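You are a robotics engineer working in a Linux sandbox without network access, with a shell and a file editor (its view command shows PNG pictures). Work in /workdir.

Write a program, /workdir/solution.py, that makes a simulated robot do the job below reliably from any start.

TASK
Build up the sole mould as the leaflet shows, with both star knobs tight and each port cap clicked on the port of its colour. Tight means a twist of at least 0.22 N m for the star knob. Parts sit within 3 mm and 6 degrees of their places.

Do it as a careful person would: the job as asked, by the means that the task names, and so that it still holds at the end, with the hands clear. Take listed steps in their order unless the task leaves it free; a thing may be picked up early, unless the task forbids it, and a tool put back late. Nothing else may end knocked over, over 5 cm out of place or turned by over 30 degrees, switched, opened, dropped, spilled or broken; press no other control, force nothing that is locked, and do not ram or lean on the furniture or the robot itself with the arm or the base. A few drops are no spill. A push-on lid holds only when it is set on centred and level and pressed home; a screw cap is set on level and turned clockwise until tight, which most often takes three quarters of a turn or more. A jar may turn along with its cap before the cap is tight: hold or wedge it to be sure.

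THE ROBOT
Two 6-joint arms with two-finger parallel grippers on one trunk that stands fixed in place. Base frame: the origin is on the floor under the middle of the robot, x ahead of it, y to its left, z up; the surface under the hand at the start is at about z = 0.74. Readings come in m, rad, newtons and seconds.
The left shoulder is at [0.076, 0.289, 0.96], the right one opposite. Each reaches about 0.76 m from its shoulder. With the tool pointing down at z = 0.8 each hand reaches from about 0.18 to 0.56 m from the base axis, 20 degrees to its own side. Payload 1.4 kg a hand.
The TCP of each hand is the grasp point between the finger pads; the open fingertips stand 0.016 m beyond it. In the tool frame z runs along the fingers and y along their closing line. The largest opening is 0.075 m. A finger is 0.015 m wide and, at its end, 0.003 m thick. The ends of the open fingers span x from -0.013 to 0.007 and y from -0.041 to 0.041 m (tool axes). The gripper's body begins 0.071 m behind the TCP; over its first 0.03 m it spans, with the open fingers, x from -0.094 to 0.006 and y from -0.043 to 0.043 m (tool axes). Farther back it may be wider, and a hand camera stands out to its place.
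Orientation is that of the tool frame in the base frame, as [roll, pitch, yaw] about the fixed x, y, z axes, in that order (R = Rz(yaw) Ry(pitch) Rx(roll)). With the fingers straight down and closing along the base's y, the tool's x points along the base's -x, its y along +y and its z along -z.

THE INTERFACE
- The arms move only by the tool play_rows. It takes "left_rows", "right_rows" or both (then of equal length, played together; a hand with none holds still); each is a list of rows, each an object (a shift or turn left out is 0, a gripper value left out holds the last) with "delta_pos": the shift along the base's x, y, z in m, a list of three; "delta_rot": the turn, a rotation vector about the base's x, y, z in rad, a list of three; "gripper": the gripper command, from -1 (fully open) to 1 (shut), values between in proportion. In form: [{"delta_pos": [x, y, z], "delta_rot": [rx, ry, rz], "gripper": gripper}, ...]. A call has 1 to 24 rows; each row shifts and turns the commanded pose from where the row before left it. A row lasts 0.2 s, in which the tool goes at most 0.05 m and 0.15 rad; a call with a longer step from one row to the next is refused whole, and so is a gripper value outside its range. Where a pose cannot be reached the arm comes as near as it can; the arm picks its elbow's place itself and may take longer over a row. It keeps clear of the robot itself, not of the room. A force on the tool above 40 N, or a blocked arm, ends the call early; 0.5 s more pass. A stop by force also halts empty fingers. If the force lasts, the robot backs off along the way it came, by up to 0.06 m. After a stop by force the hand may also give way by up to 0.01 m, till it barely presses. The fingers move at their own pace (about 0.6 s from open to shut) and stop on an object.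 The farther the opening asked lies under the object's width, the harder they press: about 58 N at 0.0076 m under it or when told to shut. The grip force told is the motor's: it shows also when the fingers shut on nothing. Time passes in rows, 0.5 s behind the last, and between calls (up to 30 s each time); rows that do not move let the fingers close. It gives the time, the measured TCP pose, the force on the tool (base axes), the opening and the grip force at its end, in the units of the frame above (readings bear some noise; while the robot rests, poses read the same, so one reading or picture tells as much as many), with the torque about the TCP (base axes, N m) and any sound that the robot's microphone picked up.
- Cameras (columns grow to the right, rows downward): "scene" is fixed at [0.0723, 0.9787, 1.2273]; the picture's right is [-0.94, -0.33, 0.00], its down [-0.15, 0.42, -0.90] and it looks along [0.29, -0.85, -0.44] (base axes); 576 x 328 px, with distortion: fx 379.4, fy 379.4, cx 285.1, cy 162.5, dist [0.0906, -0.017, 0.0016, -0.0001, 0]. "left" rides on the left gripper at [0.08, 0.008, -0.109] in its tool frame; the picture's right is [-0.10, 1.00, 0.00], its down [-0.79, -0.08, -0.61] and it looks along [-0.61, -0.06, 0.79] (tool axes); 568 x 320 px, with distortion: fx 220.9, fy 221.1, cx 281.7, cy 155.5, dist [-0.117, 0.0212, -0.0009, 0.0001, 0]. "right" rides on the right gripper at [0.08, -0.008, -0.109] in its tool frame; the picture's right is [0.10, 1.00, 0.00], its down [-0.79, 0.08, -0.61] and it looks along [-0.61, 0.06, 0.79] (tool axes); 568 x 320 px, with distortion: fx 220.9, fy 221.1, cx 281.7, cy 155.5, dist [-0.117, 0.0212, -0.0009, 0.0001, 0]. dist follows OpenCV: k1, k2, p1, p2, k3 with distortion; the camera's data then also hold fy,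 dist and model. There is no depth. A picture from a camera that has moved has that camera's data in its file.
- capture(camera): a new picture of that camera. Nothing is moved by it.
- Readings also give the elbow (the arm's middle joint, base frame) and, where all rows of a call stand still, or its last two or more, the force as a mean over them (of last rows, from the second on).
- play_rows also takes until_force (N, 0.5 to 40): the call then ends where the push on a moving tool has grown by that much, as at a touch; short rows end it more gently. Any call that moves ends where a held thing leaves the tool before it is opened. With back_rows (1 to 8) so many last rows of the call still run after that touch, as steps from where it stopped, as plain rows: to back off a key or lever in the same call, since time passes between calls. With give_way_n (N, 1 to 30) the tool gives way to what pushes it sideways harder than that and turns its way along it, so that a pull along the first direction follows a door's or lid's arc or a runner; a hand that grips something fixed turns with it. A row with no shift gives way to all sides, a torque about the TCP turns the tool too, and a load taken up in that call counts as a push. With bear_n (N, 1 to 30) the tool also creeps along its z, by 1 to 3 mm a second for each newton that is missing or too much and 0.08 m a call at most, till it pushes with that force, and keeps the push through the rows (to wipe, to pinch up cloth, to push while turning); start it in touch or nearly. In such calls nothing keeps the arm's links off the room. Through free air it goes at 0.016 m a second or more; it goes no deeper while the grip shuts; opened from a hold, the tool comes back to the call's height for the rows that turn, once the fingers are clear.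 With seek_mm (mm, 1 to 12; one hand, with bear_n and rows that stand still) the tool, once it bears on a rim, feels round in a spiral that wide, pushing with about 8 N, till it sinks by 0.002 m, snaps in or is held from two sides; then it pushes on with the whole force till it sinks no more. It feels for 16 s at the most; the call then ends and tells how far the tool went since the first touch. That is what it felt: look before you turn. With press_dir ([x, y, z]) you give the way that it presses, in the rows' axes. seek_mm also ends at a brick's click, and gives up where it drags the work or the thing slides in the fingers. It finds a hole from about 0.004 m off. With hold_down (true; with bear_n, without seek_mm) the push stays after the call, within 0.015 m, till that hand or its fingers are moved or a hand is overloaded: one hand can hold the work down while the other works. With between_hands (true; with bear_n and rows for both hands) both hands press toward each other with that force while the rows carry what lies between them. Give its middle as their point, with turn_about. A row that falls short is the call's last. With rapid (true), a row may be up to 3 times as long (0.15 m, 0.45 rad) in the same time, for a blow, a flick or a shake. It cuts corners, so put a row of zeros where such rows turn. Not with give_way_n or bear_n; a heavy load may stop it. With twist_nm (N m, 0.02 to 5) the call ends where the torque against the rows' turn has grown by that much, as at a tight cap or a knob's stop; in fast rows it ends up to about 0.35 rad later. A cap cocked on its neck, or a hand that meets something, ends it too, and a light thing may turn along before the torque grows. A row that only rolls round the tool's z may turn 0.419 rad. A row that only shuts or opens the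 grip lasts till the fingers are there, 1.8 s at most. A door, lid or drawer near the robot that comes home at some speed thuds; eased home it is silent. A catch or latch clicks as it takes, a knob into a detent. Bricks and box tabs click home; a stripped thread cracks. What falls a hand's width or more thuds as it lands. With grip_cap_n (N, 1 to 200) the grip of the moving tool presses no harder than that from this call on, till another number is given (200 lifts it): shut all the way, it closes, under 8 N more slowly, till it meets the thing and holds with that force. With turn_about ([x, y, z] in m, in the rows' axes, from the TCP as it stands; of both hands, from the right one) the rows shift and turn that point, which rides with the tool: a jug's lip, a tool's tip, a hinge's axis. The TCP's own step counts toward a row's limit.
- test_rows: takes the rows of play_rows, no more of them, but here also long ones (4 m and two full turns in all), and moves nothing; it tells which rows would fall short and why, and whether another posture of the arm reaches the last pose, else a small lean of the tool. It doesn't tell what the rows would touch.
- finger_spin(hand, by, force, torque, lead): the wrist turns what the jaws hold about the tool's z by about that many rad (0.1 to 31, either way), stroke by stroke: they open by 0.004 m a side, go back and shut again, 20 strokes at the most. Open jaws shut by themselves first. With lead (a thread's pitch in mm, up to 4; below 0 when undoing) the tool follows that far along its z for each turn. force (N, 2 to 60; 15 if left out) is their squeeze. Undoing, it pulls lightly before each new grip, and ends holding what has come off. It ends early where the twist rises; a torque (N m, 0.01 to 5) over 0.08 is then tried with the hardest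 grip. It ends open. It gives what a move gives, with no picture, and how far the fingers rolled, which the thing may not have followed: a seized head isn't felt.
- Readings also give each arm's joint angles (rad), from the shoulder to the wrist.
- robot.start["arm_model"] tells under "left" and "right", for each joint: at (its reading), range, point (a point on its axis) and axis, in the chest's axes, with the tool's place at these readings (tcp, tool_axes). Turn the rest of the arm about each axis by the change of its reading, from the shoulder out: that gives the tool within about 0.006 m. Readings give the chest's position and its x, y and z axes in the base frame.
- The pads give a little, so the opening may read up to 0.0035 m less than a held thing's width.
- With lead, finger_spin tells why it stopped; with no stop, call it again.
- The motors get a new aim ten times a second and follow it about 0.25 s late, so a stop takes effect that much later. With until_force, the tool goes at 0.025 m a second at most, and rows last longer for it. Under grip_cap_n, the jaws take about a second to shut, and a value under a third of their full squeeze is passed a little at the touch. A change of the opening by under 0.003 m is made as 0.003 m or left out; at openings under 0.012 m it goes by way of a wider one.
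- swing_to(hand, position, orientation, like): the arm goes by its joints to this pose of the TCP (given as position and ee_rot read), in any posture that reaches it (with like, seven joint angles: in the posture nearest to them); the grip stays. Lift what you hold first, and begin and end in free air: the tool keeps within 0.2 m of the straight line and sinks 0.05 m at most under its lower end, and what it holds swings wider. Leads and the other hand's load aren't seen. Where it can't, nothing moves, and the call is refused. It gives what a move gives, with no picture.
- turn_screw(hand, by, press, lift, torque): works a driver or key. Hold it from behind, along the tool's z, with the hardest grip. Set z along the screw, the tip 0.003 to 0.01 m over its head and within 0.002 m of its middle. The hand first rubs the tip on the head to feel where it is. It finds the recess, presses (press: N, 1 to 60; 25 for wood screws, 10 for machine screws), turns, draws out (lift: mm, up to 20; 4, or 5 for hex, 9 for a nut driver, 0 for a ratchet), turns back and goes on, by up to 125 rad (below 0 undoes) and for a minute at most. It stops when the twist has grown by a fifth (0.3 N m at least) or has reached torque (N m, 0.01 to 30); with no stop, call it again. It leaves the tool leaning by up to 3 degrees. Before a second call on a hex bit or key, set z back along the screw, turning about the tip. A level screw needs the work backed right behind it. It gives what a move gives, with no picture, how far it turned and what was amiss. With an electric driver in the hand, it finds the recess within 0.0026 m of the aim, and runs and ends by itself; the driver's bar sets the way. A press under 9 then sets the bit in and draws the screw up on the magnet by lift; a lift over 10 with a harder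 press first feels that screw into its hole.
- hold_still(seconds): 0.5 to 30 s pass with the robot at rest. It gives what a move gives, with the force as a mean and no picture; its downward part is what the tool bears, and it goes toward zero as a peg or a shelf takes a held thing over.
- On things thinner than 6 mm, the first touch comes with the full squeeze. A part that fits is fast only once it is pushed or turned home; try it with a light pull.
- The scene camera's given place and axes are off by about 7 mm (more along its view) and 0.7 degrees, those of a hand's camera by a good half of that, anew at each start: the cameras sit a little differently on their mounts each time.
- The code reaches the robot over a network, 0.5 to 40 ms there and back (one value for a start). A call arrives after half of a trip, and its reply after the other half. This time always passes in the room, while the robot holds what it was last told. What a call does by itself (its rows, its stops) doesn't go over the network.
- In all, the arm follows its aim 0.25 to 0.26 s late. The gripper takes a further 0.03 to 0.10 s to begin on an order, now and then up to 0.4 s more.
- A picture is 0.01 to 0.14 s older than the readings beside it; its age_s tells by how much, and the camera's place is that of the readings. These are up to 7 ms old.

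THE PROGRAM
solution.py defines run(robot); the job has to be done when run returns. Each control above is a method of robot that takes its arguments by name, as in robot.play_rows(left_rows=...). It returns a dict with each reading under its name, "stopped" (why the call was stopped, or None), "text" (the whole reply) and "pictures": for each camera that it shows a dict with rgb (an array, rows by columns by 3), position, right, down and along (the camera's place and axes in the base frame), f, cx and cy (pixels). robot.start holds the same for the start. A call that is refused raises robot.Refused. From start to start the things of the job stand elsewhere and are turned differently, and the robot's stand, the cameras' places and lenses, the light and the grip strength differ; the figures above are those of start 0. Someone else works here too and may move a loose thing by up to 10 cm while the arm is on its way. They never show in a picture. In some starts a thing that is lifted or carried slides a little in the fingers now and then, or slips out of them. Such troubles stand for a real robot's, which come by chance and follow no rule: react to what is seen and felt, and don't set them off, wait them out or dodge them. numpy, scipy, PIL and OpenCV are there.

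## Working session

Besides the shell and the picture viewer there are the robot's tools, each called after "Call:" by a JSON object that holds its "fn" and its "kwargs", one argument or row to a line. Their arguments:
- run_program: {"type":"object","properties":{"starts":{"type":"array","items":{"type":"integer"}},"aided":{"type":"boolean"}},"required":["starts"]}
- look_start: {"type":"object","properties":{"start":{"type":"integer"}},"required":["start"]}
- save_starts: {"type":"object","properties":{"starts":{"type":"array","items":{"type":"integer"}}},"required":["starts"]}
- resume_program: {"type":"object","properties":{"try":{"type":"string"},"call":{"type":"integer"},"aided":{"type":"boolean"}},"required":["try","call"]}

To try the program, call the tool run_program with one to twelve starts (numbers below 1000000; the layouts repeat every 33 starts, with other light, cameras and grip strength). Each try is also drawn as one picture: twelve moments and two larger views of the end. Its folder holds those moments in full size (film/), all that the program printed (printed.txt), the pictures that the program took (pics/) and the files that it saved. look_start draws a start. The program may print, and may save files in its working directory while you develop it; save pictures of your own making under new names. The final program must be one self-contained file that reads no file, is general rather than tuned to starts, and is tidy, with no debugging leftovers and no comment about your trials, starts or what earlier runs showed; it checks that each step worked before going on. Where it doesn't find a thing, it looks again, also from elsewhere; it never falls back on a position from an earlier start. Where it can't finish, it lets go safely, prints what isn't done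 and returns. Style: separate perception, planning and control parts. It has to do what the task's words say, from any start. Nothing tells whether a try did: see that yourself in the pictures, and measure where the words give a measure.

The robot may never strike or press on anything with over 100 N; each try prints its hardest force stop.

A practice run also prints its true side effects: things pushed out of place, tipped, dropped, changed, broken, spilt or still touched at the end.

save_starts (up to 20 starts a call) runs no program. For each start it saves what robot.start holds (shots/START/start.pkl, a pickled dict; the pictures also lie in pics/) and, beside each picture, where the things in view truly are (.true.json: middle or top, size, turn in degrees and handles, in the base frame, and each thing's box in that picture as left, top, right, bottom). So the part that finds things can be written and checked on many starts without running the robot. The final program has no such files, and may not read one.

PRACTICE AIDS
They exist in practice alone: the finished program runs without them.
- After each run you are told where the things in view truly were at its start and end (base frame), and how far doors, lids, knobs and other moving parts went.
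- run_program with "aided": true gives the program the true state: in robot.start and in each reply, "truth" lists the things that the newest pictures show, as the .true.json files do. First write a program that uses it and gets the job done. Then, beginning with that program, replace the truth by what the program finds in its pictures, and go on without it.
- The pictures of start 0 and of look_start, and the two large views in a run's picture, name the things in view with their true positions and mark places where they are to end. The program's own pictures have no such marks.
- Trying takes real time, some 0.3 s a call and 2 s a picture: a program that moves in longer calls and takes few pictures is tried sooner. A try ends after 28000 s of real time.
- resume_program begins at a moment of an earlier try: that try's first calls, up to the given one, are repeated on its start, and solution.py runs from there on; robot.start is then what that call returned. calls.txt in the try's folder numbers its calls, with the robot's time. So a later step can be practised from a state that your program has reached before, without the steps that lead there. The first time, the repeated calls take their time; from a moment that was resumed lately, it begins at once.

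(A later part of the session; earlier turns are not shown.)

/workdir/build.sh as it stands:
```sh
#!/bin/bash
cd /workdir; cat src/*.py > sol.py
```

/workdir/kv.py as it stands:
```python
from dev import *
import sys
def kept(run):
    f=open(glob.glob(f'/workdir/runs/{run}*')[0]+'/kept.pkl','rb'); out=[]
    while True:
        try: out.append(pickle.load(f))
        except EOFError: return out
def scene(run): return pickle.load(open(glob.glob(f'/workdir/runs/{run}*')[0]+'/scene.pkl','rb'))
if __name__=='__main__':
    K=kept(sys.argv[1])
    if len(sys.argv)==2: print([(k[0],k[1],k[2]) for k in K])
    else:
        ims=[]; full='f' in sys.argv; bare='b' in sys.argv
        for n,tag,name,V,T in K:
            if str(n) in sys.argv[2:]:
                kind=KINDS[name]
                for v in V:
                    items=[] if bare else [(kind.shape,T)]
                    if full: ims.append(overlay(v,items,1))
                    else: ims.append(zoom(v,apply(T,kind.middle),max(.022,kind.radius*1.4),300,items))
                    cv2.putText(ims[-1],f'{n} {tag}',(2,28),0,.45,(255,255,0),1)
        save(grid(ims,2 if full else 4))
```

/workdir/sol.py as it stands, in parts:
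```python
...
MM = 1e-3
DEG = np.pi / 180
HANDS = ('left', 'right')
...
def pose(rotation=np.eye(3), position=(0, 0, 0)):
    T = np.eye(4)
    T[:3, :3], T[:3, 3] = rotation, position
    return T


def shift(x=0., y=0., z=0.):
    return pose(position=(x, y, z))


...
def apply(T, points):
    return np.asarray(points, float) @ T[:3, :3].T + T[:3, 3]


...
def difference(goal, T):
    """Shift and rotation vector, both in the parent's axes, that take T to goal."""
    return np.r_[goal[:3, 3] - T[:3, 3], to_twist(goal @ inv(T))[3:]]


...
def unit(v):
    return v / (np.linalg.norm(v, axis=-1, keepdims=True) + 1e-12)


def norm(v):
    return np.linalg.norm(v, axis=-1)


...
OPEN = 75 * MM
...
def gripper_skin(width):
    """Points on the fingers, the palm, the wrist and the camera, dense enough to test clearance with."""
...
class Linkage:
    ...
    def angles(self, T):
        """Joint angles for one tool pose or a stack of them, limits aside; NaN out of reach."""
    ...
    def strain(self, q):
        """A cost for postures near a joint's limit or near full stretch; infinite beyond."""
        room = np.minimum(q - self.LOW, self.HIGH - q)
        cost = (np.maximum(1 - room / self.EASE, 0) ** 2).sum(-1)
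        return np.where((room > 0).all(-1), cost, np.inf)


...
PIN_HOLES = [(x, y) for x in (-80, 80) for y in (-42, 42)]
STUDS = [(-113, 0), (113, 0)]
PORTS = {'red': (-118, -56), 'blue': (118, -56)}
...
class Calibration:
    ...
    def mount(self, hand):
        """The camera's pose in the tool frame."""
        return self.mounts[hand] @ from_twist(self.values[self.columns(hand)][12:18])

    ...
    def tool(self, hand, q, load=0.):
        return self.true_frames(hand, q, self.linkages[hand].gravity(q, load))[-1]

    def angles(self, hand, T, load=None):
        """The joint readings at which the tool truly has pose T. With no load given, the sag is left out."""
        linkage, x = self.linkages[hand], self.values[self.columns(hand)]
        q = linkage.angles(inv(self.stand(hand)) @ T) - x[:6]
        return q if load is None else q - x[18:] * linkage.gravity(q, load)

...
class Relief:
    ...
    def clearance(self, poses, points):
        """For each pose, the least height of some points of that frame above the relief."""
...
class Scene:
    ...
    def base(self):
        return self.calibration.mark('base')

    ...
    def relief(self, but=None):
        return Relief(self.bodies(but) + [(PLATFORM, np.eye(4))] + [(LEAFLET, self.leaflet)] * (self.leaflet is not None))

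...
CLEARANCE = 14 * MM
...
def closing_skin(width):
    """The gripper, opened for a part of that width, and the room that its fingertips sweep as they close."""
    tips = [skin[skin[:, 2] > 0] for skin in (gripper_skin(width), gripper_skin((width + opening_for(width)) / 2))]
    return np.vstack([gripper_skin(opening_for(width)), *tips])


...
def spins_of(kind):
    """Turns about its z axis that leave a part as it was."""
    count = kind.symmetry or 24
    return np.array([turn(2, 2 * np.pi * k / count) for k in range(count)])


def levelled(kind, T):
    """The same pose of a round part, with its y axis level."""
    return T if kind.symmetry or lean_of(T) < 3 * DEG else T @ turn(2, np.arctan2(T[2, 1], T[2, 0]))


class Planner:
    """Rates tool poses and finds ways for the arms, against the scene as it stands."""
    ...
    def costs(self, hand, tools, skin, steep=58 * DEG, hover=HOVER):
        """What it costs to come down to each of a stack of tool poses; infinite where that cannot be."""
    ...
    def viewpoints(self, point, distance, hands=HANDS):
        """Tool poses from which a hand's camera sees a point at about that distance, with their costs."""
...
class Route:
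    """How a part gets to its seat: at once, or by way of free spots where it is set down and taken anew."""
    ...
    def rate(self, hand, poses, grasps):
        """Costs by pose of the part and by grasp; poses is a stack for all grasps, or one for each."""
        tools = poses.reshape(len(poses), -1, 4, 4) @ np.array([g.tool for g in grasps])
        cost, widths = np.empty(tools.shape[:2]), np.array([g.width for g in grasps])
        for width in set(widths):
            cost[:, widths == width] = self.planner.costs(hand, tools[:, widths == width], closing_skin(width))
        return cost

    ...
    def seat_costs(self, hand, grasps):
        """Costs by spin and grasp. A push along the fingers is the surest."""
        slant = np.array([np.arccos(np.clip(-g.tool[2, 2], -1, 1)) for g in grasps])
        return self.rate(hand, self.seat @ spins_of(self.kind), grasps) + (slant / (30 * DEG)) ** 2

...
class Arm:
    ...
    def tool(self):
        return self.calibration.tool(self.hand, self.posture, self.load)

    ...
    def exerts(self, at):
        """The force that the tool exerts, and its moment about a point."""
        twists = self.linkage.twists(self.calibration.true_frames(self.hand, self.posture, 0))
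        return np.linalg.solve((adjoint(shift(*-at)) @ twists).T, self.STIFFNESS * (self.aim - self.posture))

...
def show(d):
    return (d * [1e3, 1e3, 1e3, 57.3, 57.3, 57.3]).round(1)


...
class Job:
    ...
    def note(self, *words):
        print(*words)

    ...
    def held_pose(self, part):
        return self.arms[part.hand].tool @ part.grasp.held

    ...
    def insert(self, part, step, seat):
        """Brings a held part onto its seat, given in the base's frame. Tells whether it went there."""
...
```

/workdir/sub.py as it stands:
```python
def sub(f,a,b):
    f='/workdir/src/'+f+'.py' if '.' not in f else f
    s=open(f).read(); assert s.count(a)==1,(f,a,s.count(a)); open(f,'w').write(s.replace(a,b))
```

```bash
cd /workdir; head -40 runs/020_start0/log.txt | cut -c1-200; echo; head -30 runs/020_start1/log.txt | cut -c1-200; echo;  cat runs/020_start3/log.txt | cut -c1-170 | head -100
```

```text
[55] snap
[55]   inspect heel ['0.00'] paint 0.00 ends 0.0 lean 0 [0. 0. 0.]
[63]   inspect heel ['0.00'] paint 0.00 ends 0.0 lean 0 [0. 0. 0.]
[71]   inspect heel ['0.00'] paint 0.00 ends 0.0 lean 0 [0. 0. 0.]
[126]   inspect heel ['0.00'] paint 0.00 ends 0.0 lean 0 [0. 0. 0.]
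[181]   inspect heel ['0.00'] paint 0.00 ends 0.0 lean 0 [0. 0. 0.]
[181] Traceback (most recent call last):
  File "/workdir/devrun.py", line 42, in guarded
    try: f()
         ~^^
  File "solution.py", line 8, in f
    job.install(st); job.truly(st.kind); job.snap()
    ~~~~~~~~~~~^^^^
  File "/workdir/sol.py", line 2080, in install
    self.locate(part)
    ~~~~~~~~~~~^^^^^^
  File "/workdir/sol.py", line 1966, in locate
    raise Trouble(f'the {part.name} is not to be seen')
sol.Trouble: the heel is not to be seen


[55] snap
[55]   inspect heel ['0.00'] paint 0.00 ends 0.0 lean 0 [0. 0. 0.]
[63]   inspect heel ['0.00'] paint 0.00 ends 0.0 lean 0 [0. 0. 0.]
[71]   inspect heel ['0.00'] paint 0.00 ends 0.0 lean 0 [0. 0. 0.]
[126]   inspect heel ['0.00'] paint 0.00 ends 0.0 lean 0 [0. 0. 0.]
[181]   inspect heel ['0.00'] paint 0.00 ends 0.0 lean 0 [0. 0. 0.]
[181] Traceback (most recent call last):
  File "/workdir/devrun.py", line 42, in guarded
    try: f()
         ~^^
  File "solution.py", line 8, in f
    job.install(st); job.truly(st.kind); job.snap()
    ~~~~~~~~~~~^^^^
  File "/workdir/sol.py", line 2080, in install
    self.locate(part)
    ~~~~~~~~~~~^^^^^^
  File "/workdir/sol.py", line 1966, in locate
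    raise Trouble(f'the {part.name} is not to be seen')
sol.Trouble: the heel is not to be seen


[55] snap
[59]   inspect heel ['0.07'] paint 0.07 ends 0.0 lean 1 [-0.7 -0.3 -0.3]
[71]   inspect heel ['0.93', '0.91'] paint 0.79 ends 0.0 lean 0 [ 0.4  0.5 -0. ]
[71] heel left cost 0.7 tilt 0 depth 13
[73]   before 0.99 paint 0.72 [-0.3 -0.5 -0.1  0.1  0.1 -0.2]
[77]   at grasp [ 0.   0.4  0.3 -0.1  0.1 -0.1]
[78]   width 0.0443 0.0445
[80]   in hand 0.92 p0.31 e0.0 [-0.4 -0.1  0.  -0.2 -0.7 -0.2] base [-0.4 -0.4  0.7  0.1 -0.1 -0.1]
[83]   in hand 0.91 p0.63 e0.0 [-0.1 -0.1  0.3  0.1  0.4 -0.1] base [ 0.6 -0.7 -0.4 -0.   0.1 -0.1]
[85]   in hand 0.94 p0.62 e0.0 [-0.   0.   0.1  0.1 -0.1 -0. ] base [ 0.4  0.1 -0.4 -0.   0.1 -0. ]
[89]   over seat [-0.9 -0.4  1.2 -0.2  0.2 -0. ]
[90]     lower 0 N [ 0.3 -1.   7.2 -0.1 -0.3 -0.1] [ 4.3  0.7 -1.9 -2.1 11.4 -1.5]
[91]     lower 0 N [ 0.3 -0.1  4.8 -0.  -0.2  0. ] [ 3.   0.3 -2.3 -1.4  7.3 -1.1]
[92]     lower 0 N [ 0.4  0.2  1.8 -0.  -0.2  0. ] [ 2.7  0.  -2.  -0.8  6.5 -0.9]
[93]     lower 0 N [ 0.1 -0.1  1.1 -0.  -0.2  0. ] [ 3.8  0.3 -2.1 -1.4  9.5 -1.4]
[94]     lower 3 N [-0.2  0.7 -1.1  0.3 -0.2  0.3] [ 4.4  0.7 -4.1 -2.6 11.5 -2.2]
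[95]     lower 3 N [-0.2  0.7 -1.   0.3 -0.2  0.3] [ 4.4  0.7 -4.1 -2.6 11.5 -2.3]
[99]   on seat 0.85 paint 0.95 ends 0.0 height 0.4
[100]   TRUE heel [-52.   0.   6.] z [ 0. 12.] tilt 0 yaw 0.0 {'size': [0.047, 0.046, 0.012]}
[100] snap
[104]   inspect waist ['0.95', '0.95'] paint 0.71 ends 0.0 lean 0 [0.1 0.  0.7]
[104] waist left cost 0.7 tilt 0 depth 13
[106]   before 1.00 paint 0.89 [-0.4  0.4 -0.1 -0.1  0.  -0.2]
[110]   at grasp [-0.2  0.3  0.6 -0.1  0.1  0.1]
[111]   width 0.0533 0.052000000000000005
[113]   in hand 0.88 p0.65 e0.0 [-0.6  0.1 -0.7  0.4 -0.5  0.4] base None
[116]   in hand 0.87 p0.72 e0.0 [ 0.2 -0.  -0.4 -0.1  0.1 -0.1] base [-0.1  1.3 -0.3  0.1  0.  -0. ]
[118]   in hand 0.97 p0.68 e0.0 [ 0.1  0.  -0.2 -0.2 -0.  -0. ] base [ 0.4  1.3 -0.   0.1 -0.1  0. ]
[122]   over seat [ 0.9  0.7  2.   0.2 -0.2  0.1]
[123]     lower 0 N [ 0.6  0.6 11.4  0.1 -0.4  0.1] [ 3.5 -1.  -2.   3.1  9.1  1.6]
[124]     lower 0 N [ 0.6  0.3 11.   0.1 -0.4 -0. ] [ 3.6 -0.9 -3.1  3.4  8.8  1.8]
[125]     lower 3 N [ 0.3 -0.4  8.1  0.  -0.2 -0. ] [ 1.9 -0.1 -5.   1.2  4.1  0.8]
[126]     lower 3 N [ 0.4 -0.6  8.1  0.  -0.2 -0. ] [ 1.5  0.1 -6.4  1.2  2.4  0.5]
[127]     lower 6 N [ 0.2 -0.2  7.1 -0.1  0.2  0.2] [ -3.    0.6  -9.3  -0.5 -10.3  -1.6]
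[128]     lower 9 N [ 0.  -1.   6.7 -0.1  0.   0. ] [ -0.7   0.5 -12.4   0.3  -4.1  -0.6]
[129]     lower 12 N [-0.1 -1.6  6.2 -0.2 -0.1  0.1] [  1.1   0.3 -15.3   1.1   1.1   0.2]
[130]     lower 15 N [-0.1 -2.   5.4 -0.2 -0.1  0.2] [  0.7   0.7 -18.2   0.3  -0.2  -0.3]
[133]   in hand 0.96 p0.61 e0.0 [-0.   0.  -0.6 -0.   3.  -0. ] base [-0.1  0.1  0.4 -0.  -0.  -0.1]
[137]   over seat [ 0.6  0.3  3.5 -0.1 -0.4  0.1]
[138]     lower 0 N [-0.6 -0.8  7.9 -0.2  0.1 -0.3] [ 1.3 -0.2  0.2  0.8  3.6  0.9]
[139]     lower 0 N [-0.5 -0.7  0.7 -0.   0.2 -0.3] [-1.   0.4 -0.  -0.9 -3.   0.1]
[140]     lower 0 N [-0.3 -0.4 -1.2 -0.1  0.  -0.3] [ 1.5 -0.3 -1.   1.1  3.4  1. ]
[141]     lower 0 N [-0.3 -0.3 -1.1 -0.1  0.  -0.3] [ 1.5 -0.3 -1.   1.3  3.5  1. ]
[142]     lower 3 N [-0.6 -0.7 -1.7 -0.2  0.3 -0.4] [-1.9  0.3 -3.9 -0.4 -6.   0.1]
[146]   on seat 1.00 paint 0.88 ends 0.0 height 0.1
[147]   TRUE waist [-3.  0.  6.] z [ 0. 12.] tilt 0 yaw -1.0 {'size': [0.049, 0.057, 0.012]}
[147] snap
[152]   inspect toe ['0.76', '0.53'] paint 0.91 ends 0.0 lean 0 [ 0.7 -2.6  1.1]
[154]   inspect toe ['0.79', '0.71'] paint 0.93 ends 0.0 lean 0 [ 0.5 -1.6  0.7]
[157]   inspect toe ['0.74', '0.70'] paint 0.93 ends 0.0 lean 0 [ 0.6 -1.7  0.9]
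[171]   inspect toe ['0.91', '0.90'] paint 0.93 ends 0.0 lean 0 [ 1.  -0.5 -0.3]
[171] toe right cost 4.3 tilt 0 depth 13
[174]   before 0.94 paint 0.87 [-1.1 -0.1 -0.  -0.  -0.1 -0.4]
[177]   at grasp [-0.1 -0.2 -0.7  0.1 -0.2  0.2]
[178]   width 0.0572 0.057
[180]   in hand 0.86 p0.76 e0.0 [ 0.3 -0.   0.  -0.1 -0.3  0. ] base [-0.5  0.1  0.6  0.   0.   0. ]
[182]   in hand 0.89 p0.73 e0.0 [ 0.1 -0.  -0.2 -0.   0.1  0.1] base [ 0.3 -0.4 -0.   0.1  0.1 -0. ]
[184]     lower 0 N [ 0.1 -0.5  0.8 -0.4  0.1  0.1] [ -6.5  -6.4  -0.3  17.4 -17.3  -1.3]
[185]     lower 0 N [ 0.5 -0.1  0.1 -0.4  0.1  0.1] [-10.4 -10.2  -1.5  27.5 -27.6  -2.1]
[193]   inspect toe ['0.90', '0.91'] paint 0.80 ends 0.0 lean 0 [ 0.9 -0.6 -0.2]
[193] toe left cost 0.7 tilt 0 depth 13
[196]   before 0.94 paint 0.88 [-0.9 -1.3  0.1 -0.1 -0.  -0.5]
[200]   at grasp [ 0.1 -0.1  0.8 -0.2  0.   0.2]
[201]   width 0.0569 0.057
[203]   in hand 0.95 p0.71 e0.0 [ 1.   0.1  0.2  0.6 -0.5  0.4] base None
[206]   in hand 0.87 p0.59 e0.0 [ 0.  -0.   0.  -0.1  0.1 -0.1] base [ 0.1 -0.2 -0.1 -0.1  0.  -0.2]
[208]   in hand 0.97 p0.49 e0.0 [-0.1  0.  -0.  -0.1 -0.1 -0. ] base [ 0.1  0.7 -0.1  0.  -0.  -0. ]
[210]   over seat [-0.  -0.1  3.5  0.1 -0.  -0.1]
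[211]     lower 0 N [ 0.1  0.2 11.6  0.1 -0.  -0.1] [-0.1  0.  -1.5  0.  -1.   0.1]
[212]     lower 0 N [ 0.2  0.5 11.1  0.1 -0.  -0. ] [-0.3 -0.1 -3.2  0.5 -2.5 -0. ]
[213]     lower 3 N [ 0.   0.1 10.4 -0.  -0.  -0. ] [ 0.5 -0.3 -6.1  1.2 -0.4  0.2]
[216]   in hand 0.99 p0.58 e0.0 [-0.  -0.   0.1 -0.1  0.3  0. ] base [-0.2 -0.3  0.5 -0.1 -0.  -0.1]
[220]   over seat [ 0.9 -0.6  2.8 -0.2 -0.3  0.4]
[221]     lower 0 N [ 0.2 -0.2 10.2 -0.1 -0.1  0.1] [ 0.5 -0.1 -1.1  0.6  0.7  0. ]
[222]     lower 0 N [ 0.  -0.7 10.  -0.1 -0.1 -0. ] [ 0.8 -0.  -3.3  0.8  0.4  0.2]
[223]     lower 3 N [-0.5 -0.9 -0.7 -0.2 -0.2 -0. ] [ 5.7 -1.7 -1.1  4.8 16.8  1.9]
[224]     lower 3 N [ 0.1 -0.3 -1.5 -0.2 -0.2 -0. ] [ 4.3 -1.6 -3.6  4.5 11.5  1.5]
[228]   on seat 1.00 paint 0.79 ends 0.0 height -0.2
[229]   TRUE toe [49.  0.  6.] z [ 0. 12.] tilt 0 yaw 0.0 {'size': [0.053, 0.058, 0.012]}
[229] snap
[229]   inspect vent ['0.00'] paint 0.00 ends 0.0 lean 0 [0. 0. 0.]
[237]   inspect vent ['0.00'] paint 0.00 ends 0.0 lean 0 [0. 0. 0.]
[246]   inspect vent ['0.00'] paint 0.00 ends 0.0 lean 0 [0. 0. 0.]
[301]   inspect vent ['0.00'] paint 0.00 ends 0.0 lean 0 [0. 0. 0.]
[356]   inspect vent ['0.00'] paint 0.00 ends 0.0 lean 0 [0. 0. 0.]
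[356] Traceback (most recent call last):
  File "/workdir/devrun.py", line 42, in guarded
    try: f()
         ~^^
  File "solution.py", line 8, in f
    job.install(st); job.truly(st.kind); job.snap()
    ~~~~~~~~~~~^^^^
  File "/workdir/sol.py", line 2080, in install
    self.locate(part)
    ~~~~~~~~~~~^^^^^^
  File "/workdir/sol.py", line 1966, in locate
    raise Trouble(f'the {part.name} is not to be seen')
sol.Trouble: the vent is not to be seen
```

```bash
cd /workdir; cat > /tmp/e1.py <<'EOF'
import sys; sys.path.insert(0,'/workdir')
from sub import sub
sub('f_planning',"""        for hand in hands:
            camera = self.calibration.mount(hand)
            aims = [shift(*-apply(camera, unit(np.array([x, -.22, 1])) * distance)) for x in (-.4, 0, .4)]
""","""        for hand, farther in itertools.product(HANDS, (0, .015, .03, .05)):
            camera = self.calibration.mount(hand)
            aims = [shift(*-apply(camera, unit(np.array([x, -.22, 1])) * (distance + farther))) for x in (-.4, 0, .4)]
""")
sub('f_planning',"def viewpoints(self, point, distance, hands=HANDS):","def viewpoints(self, point, distance):")
sub('f_planning',"""            cost = self.costs(hand, tools, gripper_skin(OPEN), hover=0)
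            cost[self.safe.clearance(tools, gripper_skin(OPEN)) < CLEARANCE + MM] = np.inf
""","""            tools = tools[np.isfinite(self.calibration.linkages[hand].strain(self.calibration.angles(hand, tools)))]
            tools = tools[self.safe.clearance(tools, gripper_skin(OPEN)) > CLEARANCE + MM]
            cost = self.costs(hand, tools, gripper_skin(OPEN), hover=0) + farther / .025
""")
sub('c_mould',"""# The leaflet's steps: the kind of part, its seat on the base, and how far above the seat it first touches.
Step = namedtuple('Step', 'kind seat entry release')
STEPS = [Step(kind, shift(*np.array(seat) * MM), entry * MM, 6.5 * MM * (kind == 'vent')) for kind, seat, entry in [
    ('heel', (-52.5, 0, 0), 9), ('waist', (-3, 0, 0), 12), ('toe', (49.5, 0, 0), 12), ('vent', (-3, 0, 0), 12),
    *[('pin', (*hole, -16), 16) for hole in PIN_HOLES],
    ('outer ring', (0, -42, 0), 42), ('inner ring', (0, 42, 0), 42), ('plate', (0, 0, 24), 24), ('sprue', (50, 0, 24), 8),
    *[('collar', (*stud, 32), 16) for stud in STUDS], *[('knob', (*stud, 40), 8) for stud in STUDS],
    ('red cap', (*PORTS['red'], 0), 14), ('blue cap', (*PORTS['blue'], 0), 14)]]
""","""# The leaflet's steps: the kind of part and its seat on the base, then heights above that seat: where the part
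# first touches, below which it is past all rims, and where it is let go.
Step = namedtuple('Step', 'kind seat entry engaged release')
STEPS = [Step(kind, shift(*np.array(seat) * MM), *np.array(heights) * MM) for kind, seat, heights in [
    ('heel', (-52.5, 0, 0), (9, 6, 0)),
    ('waist', (-3, 0, 0), (12, 6, 0)),
    ('toe', (49.5, 0, 0), (12, 6, 0)),
    ('vent', (-3, 0, 0), (12, 9, 6.5)),
    *[('pin', (*hole, -16), (16, 12, 0)) for hole in PIN_HOLES],
    ('outer ring', (0, -42, 0), (42, 37, 0)),
    ('inner ring', (0, 42, 0), (42, 37, 0)),
    ('plate', (0, 0, 24), (24, 14, 0)),
    ('sprue', (50, 0, 24), (8, 5, 0)),
    *[('collar', (*stud, 32), (16, 13, 0)) for stud in STUDS],
    *[('knob', (*stud, 40), (8, 5, 0)) for stud in STUDS],
    *[(colour + ' cap', (*port, 0), (14, 11, 0)) for colour, port in PORTS.items()]]]
""")
sub('h_job',"lambda height: 3 if height > step.entry - 2.5 * MM or height < MM else 15)","lambda height: 0 if height < 0 else 15 if MM < height < step.engaged else 4)")
sub('h_job',"""            self.note(f'    lower {push:.0f} N', show(difference(self.held_pose(part), T)), stopped or arm.exerts(T[:3, 3]).round(2) * [1, 1, 1, 10, 10, 10])
""","""            self.note(f'    lower {push:.0f} N', show(difference(self.held_pose(part), T)), stopped or arm.exerts(T[:3, 3])[2].round(1))
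""")
EOF
python /tmp/e1.py; ./build.sh; cat > /tmp/t.py <<'EOF'
import sys; sys.path.insert(0,'/workdir')
from kv import *
sc=scene('020_start4')
pl=Planner(sc)
for p in sc.parts:
    if p.spot is None: print(p.name,'none'); continue
    t=time.time(); o=pl.viewpoints(p.spot,max(.175,2*p.kind.radius)); c=min(o,key=lambda o:o[0]+(np.arccos(o[3][2])/DEG-38)**2/300)
    print(p.name,len(o),round(c[0],2),round(np.arccos(c[3][2])/DEG),norm((c[2]@sc.calibration.mount(c[1]))[:3,3]-p.spot).round(3),round(time.time()-t,2))
EOF
export OMP_NUM_THREADS=1 OPENBLAS_NUM_THREADS=1; python /tmp/t.py
```

```text
heel 256 1.2 33 0.205 0.12
waist 540 0.6 26 0.19 0.12
toe 410 1.2 33 0.205 0.12
vent 438 1.2 33 0.205 0.11
pin 1000 0.0 33 0.175 0.11
pin 765 0.0 33 0.175 0.11
pin 848 0.0 33 0.175 0.11
pin 809 0.0 33 0.175 0.1
outer ring 1080 0.0 33 0.199 0.11
inner ring 1013 0.0 33 0.199 0.11
plate 670 0.0 33 0.257 0.1
sprue 1149 0.08 36 0.175 0.13
collar 787 0.68 36 0.19 0.12
collar 804 0.68 36 0.19 0.13
knob 943 0.33 46 0.175 0.12
knob 895 0.08 36 0.175 0.12
red cap 1039 0.0 26 0.175 0.12
blue cap 1021 0.0 26 0.175 0.12
```

Call:
{"fn": "run_program", "kwargs": {
  "starts": [0,1,3,4],
  "aided": true
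}}

```text
start 0: the program ran to its end; ended at 807 s after 665 calls; force stops 0; side effects: none; picture: runs/021_start0/film.png
truly, at the start (base frame, m): mould base middle [0.417, 0.159, 0.775], turned 19.0 degrees; outer side ring middle [0.284, 0.432, 0.76], turned -91.0 degrees; inner side ring middle [0.357, 0.485, 0.76], turned 86.0 degrees; core plate middle [0.474, 0.429, 0.774], turned -91.0 degrees; heel insert middle [0.256, -0.055, 0.754], turned -180.0 degrees; waist insert middle [0.312, -0.15, 0.754], turned -90.0 degrees; toe insert middle [0.314, -0.248, 0.754], turned -139.0 degrees; vent plug middle [0.351, -0.025, 0.755], turned 126.0 degrees; guide pin middle [0.515, -0.05, 0.777], turned -90.0 degrees; guide pin middle [0.515, -0.092, 0.777], turned -90.0 degrees; guide pin middle [0.515, -0.134, 0.777], turned -90.0 degrees; guide pin middle [0.515, -0.176, 0.777], turned -90.0 degrees; sprue bush middle [0.515, -0.235, 0.765], turned -90.0 degrees; clamp collar middle [0.385, -0.098, 0.752], turned -90.0 degrees; clamp collar middle [0.567, -0.186, 0.744], turned -56.0 degrees; star knob middle [0.435, -0.024, 0.76], turned 116.0 degrees
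truly, at the end (base frame, m): mould base middle [0.417, 0.159, 0.775], turned 19.0 degrees; inner side ring middle [0.408, 0.185, 0.774], turned 19.0 degrees; core plate middle [0.416, 0.159, 0.8], turned 19.0 degrees; guide pin middle [0.479, 0.225, 0.775], turned -40.0 degrees; guide pin middle [0.328, 0.173, 0.775], turned -60.0 degrees; guide pin middle [0.506, 0.146, 0.775], turned -33.0 degrees; sprue bush middle [0.463, 0.176, 0.797], turned -124.0 degrees; clamp collar middle [0.385, -0.097, 0.752], turned -90.0 degrees; clamp collar middle [0.567, -0.186, 0.744], turned -56.0 degrees; star knob middle [0.435, -0.023, 0.76], turned 117.0 degrees; star knob middle [0.448, -0.134, 0.76], turned -90.0 degrees; red port cap middle [0.252, -0.166, 0.757], turned 179.0 degrees; blue port cap middle [0.455, -0.246, 0.757], turned 162.0 degrees; mould parts board middle [0.4, -0.149, 0.751], turned -90.0 degrees; mould plate board middle [0.394, 0.43, 0.75], turned -91.0 degrees; mould leaflet middle [0.715, 0.229, 0.873], turned -94.0 degrees
EXC

start 1: the program ran to its end; ended at 762 s after 597 calls; force stops 1, the hardest at 42 N; side effects: none; picture: runs/021_start1/film.png
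truly, at the start (base frame, m): mould base middle [0.457, 0.255, 0.775], turned 89.0 degrees; outer side ring middle [0.393, 0.552, 0.76], turned -90.0 degrees; inner side ring middle [0.476, 0.551, 0.76], turned -90.0 degrees; core plate middle [0.583, 0.551, 0.774], turned -90.0 degrees; heel insert middle [0.354, 0.039, 0.754], turned 130.0 degrees; waist insert middle [0.382, -0.067, 0.754], turned 111.0 degrees; toe insert middle [0.381, -0.155, 0.754], turned -156.0 degrees; vent plug middle [0.47, 0.02, 0.755], turned -76.0 degrees; guide pin middle [0.615, 0.05, 0.777], turned -90.0 degrees; guide pin middle [0.615, 0.008, 0.777], turned -90.0 degrees; guide pin middle [0.615, -0.034, 0.777], turned -90.0 degrees; guide pin middle [0.615, -0.076, 0.777], turned -90.0 degrees; sprue bush middle [0.511, -0.12, 0.759], turned -20.0 degrees; clamp collar middle [0.429, 0.004, 0.752], turned 97.0 degrees; clamp collar middle [0.493, -0.075, 0.752], turned -79.0 degrees; star knob middle [0.429, 0.068, 0.76], turned -70.0 degrees
truly, at the end (base frame, m): mould base middle [0.457, 0.255, 0.775], turned 89.0 degrees; outer side ring middle [0.393, 0.552, 0.76], turned -90.0 degrees; inner side ring middle [0.476, 0.551, 0.76], turned -90.0 degrees; core plate middle [0.583, 0.551, 0.774], turned -90.0 degrees; heel insert middle [0.457, 0.204, 0.768], turned 90.0 degrees; waist insert middle [0.457, 0.252, 0.768], turned 89.0 degrees; toe insert middle [0.458, 0.304, 0.768], turned 89.0 degrees; vent plug middle [0.457, 0.252, 0.769], turned -62.0 degrees; guide pin middle [0.615, 0.05, 0.777], turned -90.0 degrees; guide pin middle [0.297, -0.018, 0.745], turned 30.0 degrees; guide pin middle [0.414, 0.176, 0.775], turned -76.0 degrees; guide pin middle [0.498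, 0.174, 0.775], turned -29.0 degrees; sprue bush middle [0.511, -0.12, 0.759], turned -20.0 degrees; clamp collar middle [0.429, 0.004, 0.752], turned 97.0 degrees; clamp collar middle [0.493, -0.075, 0.752], turned -79.0 degrees; star knob middle [0.414, 0.043, 0.76], turned -73.0 degrees
EXC

start 3: the program ran to its end; ended at 136 s after 101 calls; force stops 0; side effects: md waist is still touched; picture: runs/021_start3/film.png
truly, at the start (base frame, m): mould base middle [0.466, 0.255, 0.775], turned -90.0 degrees; outer side ring middle [0.333, 0.589, 0.76], turned -95.0 degrees; inner side ring middle [0.416, 0.582, 0.76], turned -95.0 degrees; core plate middle [0.522, 0.572, 0.774], turned -95.0 degrees; heel insert middle [0.335, 0.042, 0.754], turned 147.0 degrees; waist insert middle [0.319, -0.052, 0.754], turned -126.0 degrees; toe insert middle [0.387, -0.154, 0.754], turned -161.0 degrees; vent plug middle [0.414, 0.092, 0.747], turned -46.0 degrees; guide pin middle [0.565, 0.05, 0.777], turned -90.0 degrees; guide pin middle [0.565, 0.008, 0.777], turned -90.0 degrees; guide pin middle [0.565, -0.034, 0.777], turned -90.0 degrees; guide pin middle [0.565, -0.076, 0.777], turned -90.0 degrees; sprue bush middle [0.618, -0.084, 0.751], turned 16.0 degrees; clamp collar middle [0.435, 0.002, 0.752], turned -90.0 degrees; clamp collar middle [0.435, -0.054, 0.752], turned -90.0 degrees; star knob middle [0.498, 0.04, 0.76], turned -90.0 degrees
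truly, at the end (base frame, m): mould base middle [0.466, 0.255, 0.775], turned -90.0 degrees; outer side ring middle [0.333, 0.589, 0.76], turned -95.0 degrees; inner side ring middle [0.416, 0.582, 0.76], turned -95.0 degrees; core plate middle [0.522, 0.572, 0.774], turned -95.0 degrees; heel insert middle [0.466, 0.307, 0.768], turned -90.0 degrees; waist insert middle [0.314, -0.046, 0.782], turned -126.0 degrees; toe insert middle [0.387, -0.154, 0.754], turned -161.0 degrees; vent plug middle [0.414, 0.092, 0.747], turned -46.0 degrees; guide pin middle [0.565, 0.05, 0.777], turned -90.0 degrees; guide pin middle [0.565, 0.008, 0.777], turned -90.0 degrees; guide pin middle [0.565, -0.034, 0.777], turned -90.0 degrees; guide pin middle [0.565, -0.076, 0.777], turned -90.0 degrees; sprue bush middle [0.618, -0.084, 0.751], turned 16.0 degrees; clamp collar middle [0.435, 0.002, 0.752], turned -90.0 degrees; clamp collar middle [0.435, -0.054, 0.752], turned -90.0 degrees; star knob middle [0.498, 0.04, 0.76], turned -90.0 degrees
EXC

start 4: the program ran to its end; ended at 85 s after 59 calls; force stops 0; side effects: none; picture: runs/021_start4/film.png
truly, at the start (base frame, m): mould base middle [0.346, 0.306, 0.775], turned -92.0 degrees; inner side ring middle [0.324, 0.605, 0.76], turned -90.0 degrees; core plate middle [0.43, 0.605, 0.774], turned -90.0 degrees; heel insert middle [0.207, 0.122, 0.754], turned 131.0 degrees; waist insert middle [0.241, 0.005, 0.754], turned 169.0 degrees; toe insert middle [0.223, -0.09, 0.754], turned 24.0 degrees; vent plug middle [0.384, 0.144, 0.747], turned 21.0 degrees; guide pin middle [0.465, 0.1, 0.777], turned -90.0 degrees; guide pin middle [0.465, 0.058, 0.777], turned -90.0 degrees; guide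 pin middle [0.465, 0.016, 0.777], turned -90.0 degrees; guide pin middle [0.465, -0.026, 0.777], turned -90.0 degrees; sprue bush middle [0.339, -0.004, 0.759], turned 177.0 degrees; clamp collar middle [0.319, 0.042, 0.752], turned 52.0 degrees; clamp collar middle [0.312, -0.008, 0.752], turned 172.0 degrees; star knob middle [0.398, 0.09, 0.76], turned -90.0 degrees; star knob middle [0.301, 0.113, 0.76], turned -17.0 degrees
truly, at the end (base frame, m): mould base middle [0.346, 0.306, 0.775], turned -92.0 degrees; outer side ring middle [0.2, 0.642, 0.76], turned 83.0 degrees; inner side ring middle [0.324, 0.605, 0.76], turned -90.0 degrees; core plate middle [0.43, 0.605, 0.774], turned -90.0 degrees; heel insert middle [0.207, 0.122, 0.754], turned 131.0 degrees; waist insert middle [0.241, 0.005, 0.754], turned 169.0 degrees; toe insert middle [0.223, -0.09, 0.754], turned 24.0 degrees; vent plug middle [0.384, 0.144, 0.747], turned 21.0 degrees; guide pin middle [0.465, 0.1, 0.777], turned -90.0 degrees; guide pin middle [0.465, 0.058, 0.777], turned -90.0 degrees; guide pin middle [0.465, 0.016, 0.777], turned -90.0 degrees; guide pin middle [0.465, -0.026, 0.777], turned -90.0 degrees; sprue bush middle [0.339, -0.004, 0.759], turned 177.0 degrees; clamp collar middle [0.319, 0.042, 0.752], turned 52.0 degrees; clamp collar middle [0.312, -0.008, 0.752], turned 172.0 degrees; star knob middle [0.398, 0.09, 0.76], turned -90.0 degrees
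EXC
```

```bash
cd /workdir; for s in 3 4; do echo "== $s"; tail -22 runs/021_start$s/log.txt | cut -c1-170; done; echo == 0; grep -v "lower\|in hand" runs/021_start0/log.txt | cut -c1-150 | tail -60
```

```text
== 3
[86]   TRUE heel [-52.   0.   6.] z [ 0. 12.] tilt 0 yaw 0.0 {'size': [0.047, 0.046, 0.012]}
[86] snap
[90]   inspect waist ['0.94', '0.95'] paint 0.68 ends 0.0 lean 0 [ 0.1 -0.1  0.1]
[90] waist left cost 0.7 tilt 0 depth 11
[93]   before 0.94 paint 0.76 [ 0.5  0.  -0.2 -0.1  0.  -0. ]
[98]   at grasp [-0.6  0.4  0.7  0.2  0.2 -0.1]
[99]   width 0.0508 0.052000000000000005
[101]   in hand 0.88 p0.47 e0.0 [ 1.5 -0.  -0.1  0.8 -0.5  0.2] base None
[101] Traceback (most recent call last):
  File "/workdir/devrun.py", line 42, in guarded
    try: f()
         ~^^
  File "solution.py", line 8, in f
    job.install(st); job.truly(st.kind); job.snap()
    ~~~~~~~~~~~^^^^
  File "/workdir/sol.py", line 2094, in install
    at_seat, T = route.put(hand, part.grasp)
                 ~~~~~~~~~^^^^^^^^^^^^^^^^^^
  File "/workdir/sol.py", line 1653, in put
    raise Trouble(f'no place to put the {self.part.name}')
sol.Trouble: no place to put the waist

== 4
[55] snap
[59]   inspect heel ['0.95', '0.95'] paint 0.98 ends 0.0 lean 0 [ 0.1  0.3 -0.3]
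[59] Traceback (most recent call last):
  File "/workdir/devrun.py", line 42, in guarded
    try: f()
         ~^^
  File "solution.py", line 8, in f
    job.install(st); job.truly(st.kind); job.snap()
    ~~~~~~~~~~~^^^^
  File "/workdir/sol.py", line 2091, in install
    hand, T, grasp = route.pick()
                     ~~~~~~~~~~^^
  File "/workdir/sol.py", line 1636, in pick
    raise Trouble(f'no way to take the {self.part.name} to its seat')
sol.Trouble: no way to take the heel to its seat

== 0
[469]   inspect inner ring ['0.88', '0.89'] paint 0.86 ends 0.0 lean 0 [ 0.1 -0.   0.5]
[469] inner ring left cost 0.5 tilt 0 depth 11
[471]   before 0.91 paint 0.94 [-0.   1.1 -0.1  0.5 -0.   0.2]
[476]   at grasp [ 0.5  0.9  0.5 -0.1 -0.2  0.1]
[477]   width 0.0284 0.03
[487]   over seat [-0.3 -0.2  2.3  0.   0.  -0.1]
[505]   over seat [ 0.7  0.5  2.  -0.2 -0.2  0. ]
[520]   on seat 0.90 paint 0.96 ends 0.0 height 0.6
[521]   TRUE inner ring [-0.  27.5 12. ] z [ 0. 24.] tilt 0 yaw 0.0 {'size': [0.19, 0.055, 0.024]}
[521] snap
[525]   inspect plate ['0.90', '0.90'] paint 0.97 ends 0.0 lean 0 [-0.4  0.5 -0.2]
[525] plate left cost 0.0 tilt 0 depth 3
[527]   before 0.76 paint 0.89 [ 0.  -0.2  0.9 -0.  -0.  -0.1]
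[532]   at grasp [-0.3 -0.8 -0.2  0.  -0.  -0. ]
[533]   width 0.0158 0.0156
[544]   over seat [ 0.4 -0.5  2.4 -0.2 -0.   0.1]
[561]   on seat 0.90 paint 0.89 ends 0.0 height -0.2
[562]   TRUE plate [-0.9  0.3 38. ] z [17. 60.] tilt 0 yaw 0.0 {'size': [0.254, 0.11, 0.043]}
[562] snap
[567]   inspect sprue ['0.58', '0.82'] paint 0.95 ends 0.0 lean 0 [0.8 1.4 0.4]
[567] sprue right cost 4.1 tilt 0 depth 11
[569]   before 0.79 paint 0.95 [-0.2 -0.2 -0.1 -0.   0.  -0. ]
[574]   at grasp [ 1.6  1.7  3.4  0.3 -0.3  0.1]
[574]   missed 0.0419
[576] the fingers missed the sprue
[580]   inspect sprue ['0.50', '0.73'] paint 0.98 ends 0.0 lean 1 [ 0.4 -0.2 -0.5]
[580] sprue right cost 4.2 tilt 1 depth 13
[582]   before 0.76 paint 0.95 [-0.4  0.2 -0.  -0.   0.  -0. ]
[586]   at grasp [ 0.1 -0.1 -0.1  0.3 -0.1 -0.1]
[587]   width 0.0225 0.024
[602]   inspect sprue ['0.93', '0.88'] paint 0.94 ends 0.0 lean 0 [-1.8 -0.1  0.1]
[602] sprue left cost 0.5 tilt 0 depth 11
[605]   before 0.94 paint 0.95 [-0.1  0.6 -0.2 -0.  -0.   0. ]
[608]   at grasp [-0.2  0.4 -0.6 -0.1  0.1 -0. ]
[609]   width 0.0225 0.024
[624]   inspect sprue ['0.91', '0.84'] paint 0.89 ends 0.0 lean 0 [-0.9 -0.7 -0.4]
[624] sprue left cost 0.5 tilt 0 depth 11
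[626]   before 0.88 paint 0.94 [-0.3 -0.6 -0.1 -0.   0.   0. ]
[629]   at grasp [ 0.7  0.2 -0.   0.  -0.2 -0. ]
[630]   width 0.0223 0.024
[640]   over seat [ 0.5 -0.3  3.3 -0.1  0.1 -0.1]
[651]   over seat [ 1.6 -0.1  4.1 -0.1 -0.5  0. ]
[659]   on seat 0.87 paint 0.95 ends 0.0 height -1.1
[660]   TRUE sprue [49.   1.1 35. ] z [24. 46.] tilt 0 yaw -143.0 {'size': [0.024, 0.024, 0.022]}
[660] snap
[665]   inspect collar ['0.95', '0.95'] paint 0.88 ends 0.0 lean 0 [ 0.5 -0.2  0.2]
[665] Traceback (most recent call last):
  File "/workdir/devrun.py", line 42, in guarded
    try: f()
         ~^^
  File "solution.py", line 8, in f
    job.install(st); job.truly(st.kind); job.snap()
    ~~~~~~~~~~~^^^^
  File "/workdir/sol.py", line 2091, in install
    hand, T, grasp = route.pick()
                     ~~~~~~~~~~^^
  File "/workdir/sol.py", line 1636, in pick
    raise Trouble(f'no way to take the {self.part.name} to its seat')
sol.Trouble: no way to take the collar to its seat
```

```bash
cd /workdir; export OMP_NUM_THREADS=1 OPENBLAS_NUM_THREADS=1; cat > /tmp/t.py <<'EOF'
import sys; sys.path.insert(0,'/workdir')
from kv import *
def dbg(run,name,k):
    sc=scene(run)
    for p in sc.parts: p.kind=KINDS[p.name]
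    st=STEPS[k]
    for p in [p for p in sc.parts if p.name==name and p.loose]:
        r=Route(Planner(sc,p),p,sc.base@shift(z=st.release)@st.seat)
        poses=levelled(p.kind,p.pose)@spins_of(p.kind)
        print(name,p.spot*1e3,len(r.grasps),apply(p.pose,p.kind.corners)[:,2].min(), r.planner.relief.at(p.spot))
        for h in HANDS:
            f=r.rate(h,poses,r.grasps); s=r.seat_costs(h,r.grasps)
            print(h,np.isfinite(f).sum(),f.min(),np.isfinite(s).sum(),s.min(),(f.min(0)+s.min(0)).min())
    return sc,r
sc,r=dbg('021_start0','collar',12)
print([(round(g.depth*1e3),round(np.arccos(-g.tool[2,2])/DEG)) for g in r.grasps if g.tool[2,2]<-.9])
sc,r=dbg('021_start4','heel',0)
p=r.part
for g in r.grasps:
    if g.depth>.012:
        T=p.pose@g.tool; print(round(np.arctan2(-g.tool[2,0],-g.tool[2,2])/DEG),[(sc.calibration.angles(h,T)*100).round() for h in HANDS], r.planner.near.clearance(T[None],closing_skin(g.width))*1e3)
EOF
python /tmp/t.py; grep -v "lower\|in hand" runs/021_start1/log.txt | cut -c1-150 | tail -45
```

```text
collar [384.1 -92.7 751.6] 192 0.7475979845903726 0.748
left 11 0.2933328131159472 66 0.07112375951420996 0.3644565726301572
right 32 0.2849418027203616 35 0.07112375951420996 0.3560655622345716
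collar [ 568.2 -178.1  744.1] 192 0.7400557437896216 0.74
left 0 inf 66 0.07112375951420996 inf
right 0 inf 35 0.07112375951420996 inf
[(3, 22), (8, 22), (11, 22), (13, 22), (3, 15), (8, 15), (11, 15), (13, 15), (3, 7), (8, 7), (11, 7), (13, 7), (3, 0), (8, 0), (11, 0), (13, 0), (3, 8), (8, 8), (11, 8), (13, 8), (3, 15), (8, 15), (11, 15), (13, 15), (3, 23), (8, 23), (11, 23), (13, 23)]
heel [202.4 124.5 753.5] 104 0.7474741931666875 0.748
left 0 inf 27 0.0 inf
right 0 inf 0 inf inf
-45 [array([-105., -428.,  317.,  347.,  -16.,  301.]), array([150.,  nan,  nan,  nan,  52., -62.])] [-324.5]
-38 [array([-102.,  158.,  326., -236.,  -12.,  302.]), array([148.,  nan,  nan,  nan,  45., -69.])] [-308.9]
-30 [array([ -99.,   61.,  325., -125.,   -8.,  303.]), array([146.,  nan,  nan,  nan,  37., -76.])] [-293.3]
-22 [array([-97.,  13., 314., -53.,  -6., 305.]), array([143.,  nan,  nan,  nan,  29., -81.])] [-277.9]
-15 [array([-95.,   2., 301., -16.,  -4., 306.]), array([140., 126.,  76., 130.,  20., -86.])] [-265.7]
-7 [array([-94.,   4., 288.,   9.,  -3., 307.]), array([137., 112., 100., 111.,  10., -91.])] [-256.2]
0 [array([-93.,  10., 274.,  29.,  -2., 308.]), array([133., 102., 118.,  96.,  -0., -95.])] [-241.4]
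7 [array([-92.,  18., 260.,  47.,  -2., 309.]), array([129.,  94., 132.,  83., -11., -99.])] [-232.5]
15 [array([-92.,  28., 247.,  64.,  -1., 310.]), array([ 124.,   87.,  144.,   71.,  -22., -102.])] [-222.9]
23 [array([-91.,  39., 233.,  80.,  -1., 311.]), array([ 120.,   82.,  155.,   59.,  -34., -105.])] [-206.5]
30 [array([-91.,  51., 219.,  96.,  -0., 311.]), array([ 115.,   79.,  164.,   48.,  -47., -107.])] [-120.4]
38 [array([-91.,  63., 204., 111.,  -0., 312.]), array([ 110.,   77.,  172.,   38.,  -60., -109.])] [-120.3]
45 [array([-90.,  75., 190., 126.,  -0., 313.]), array([ 105.,   77.,  178.,   28.,  -73., -110.])] [-124.]
-45 [array([-90., 109., 151., 131.,  -0.,  -1.]), array([ 90.,  93., 181.,  23., -76., 184.])] [-122.5]
-38 [array([-90.,  96., 166., 116.,  -1.,  -2.]), array([ 94.,  88., 180.,  31., -63., 185.])] [-119.]
-30 [array([-90.,  83., 181., 101.,  -1.,  -2.]), array([ 98.,  84., 177.,  40., -50., 187.])] [-119.3]
-22 [array([-90.,  71., 195.,  86.,  -1.,  -2.]), array([102.,  82., 173.,  49., -37., 190.])] [-119.6]
-15 [array([-90.,  59., 209.,  71.,  -1.,  -3.]), array([107.,  81., 167.,  58., -24., 194.])] [-119.8]
-7 [array([-91.,  47., 224.,  56.,  -2.,  -3.]), array([111.,  82., 160.,  69., -12., 198.])] [-120.]
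0 [array([-91.,  35., 238.,  40.,  -2.,  -4.]), array([116.,  85., 151.,  80.,   0., 202.])] [-183.4]
7 [array([-91.,  25., 251.,  24.,  -3.,  -4.]), array([121.,  89., 140.,  93.,  11., 207.])] [-205.]
15 [array([-92.,  15., 265.,   7.,  -4.,  -5.]), array([126.,  96., 127., 106.,  22., 213.])] [-219.3]
23 [array([-92.,   7., 279., -12.,  -5.,  -5.]), array([130., 105., 111., 122.,  32., 219.])] [-235.1]
30 [array([-93.,   2., 292., -34.,  -6.,  -6.]), array([134., 117.,  91., 141.,  41., 227.])] [-252.]
38 [array([-94.,   4., 306., -62.,  -7.,  -6.]), array([138., 134.,  60., 166.,  50., 235.])] [-269.9]
45 [array([ -96.,   23.,  318., -107.,   -9.,   -7.]), array([141.,  nan,  nan,  nan,  57., 244.])] [-288.4]
[332]   width 0.009 0.01
[343]   over seat [-0.2 -0.1  1.2 -0.2  0.2 -0.1]
[352]   on seat 0.77 paint 0.90 ends 0.0 height 17.1
[353]   TRUE pin [-79.7  41.6  13. ] z [-16.  42.] tilt 0 yaw -165.0 {'size': [0.01, 0.01, 0.058]}
[353]   TRUE pin [-80.3 -42.4  13. ] z [-16.  42.] tilt 0 yaw -118.0 {'size': [0.01, 0.01, 0.058]}
[353] snap
[360]   inspect pin ['0.87', '0.89'] paint 0.98 ends 0.0 lean 0 [ 0.7  0.5 -0. ]
[360] pin left cost 4.4 tilt 38 depth 3
[362]   before 0.91 paint 0.95 [-0.3  0.8 -0.1  0.1 -0.1  0. ]
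[367]   at grasp [ 0.3 -0.5  1.7  0.  -0.   0. ]
[368]   width 0.009 0.01
[379]   over seat [ 0.6  1.   2.9  0.2 -0.1  0. ]
[389]   over seat [-0.2  0.2  2.5  0.2  0.   0.1]
[404]   over seat [-1.4 -0.7 -0.6 -0.1  0.3  0. ]
[420]   over seat [ 2.8  1.6  5.7  0.5 -0.9 -0.1]
[432]   over seat [ 0.2 -0.3  4.5 -0.2  0.3  0.1]
[443]   over seat [ 0.8  3.3  0.8  0.2 -0.1  0.5]
[453]   over seat [-13.  -15.6  16.9  -3.1   2.4  -1.1]
[463]   over seat [ 2.4 -0.1 14.6  0.3 -0.2 -0.6]
[475]   over seat [-6.5  0.9 18.9  1.2  1.8 -1.3]
[487]   over seat [ 1.8  2.7  0.5  0.4 -0.5  0.4]
[497]   over seat [ 0.5 -2.8 14.6 -0.6  0.1 -0.6]
[507]   over seat [-0.4  1.1 10.3  0.4  0.4 -0.2]
[516]   over seat [ 0.5  0.2 14.5  0.2  0.3 -0.8]
[527]   over seat [-10.2  10.3  17.3   2.7   2.4  -0.8]
[540]   over seat [ 2.2  1.6  0.6  0.3 -0.6  0.2]
[550]   over seat [-0.4  4.5 -0.8  0.9  0.1  0.3]
[567]   inspect pin ['0.50', '0.05'] paint 0.76 ends 0.0 lean 90 [ -9.    2.4 -32. ]
[570]   inspect pin ['0.26', '0.07'] paint 0.76 ends 0.0 lean 90 [-12.1   6.1 -24.5]
[584]   inspect pin ['0.57', '0.42'] paint 0.27 ends 0.0 lean 90 [-7.9  9.8 -0.1]
[597]   inspect pin ['0.79', '0.44'] paint 0.92 ends 0.0 lean 90 [ 0.2 -6.5 -7.8]
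[597] Traceback (most recent call last):
  File "/workdir/devrun.py", line 42, in guarded
    try: f()
         ~^^
  File "solution.py", line 8, in f
    job.install(st); job.truly(st.kind); job.snap()
    ~~~~~~~~~~~^^^^
  File "/workdir/sol.py", line 2091, in install
    hand, T, grasp = route.pick()
                     ~~~~~~~~~~^^
  File "/workdir/sol.py", line 1636, in pick
    raise Trouble(f'no way to take the {self.part.name} to its seat')
sol.Trouble: no way to take the pin to its seat
```

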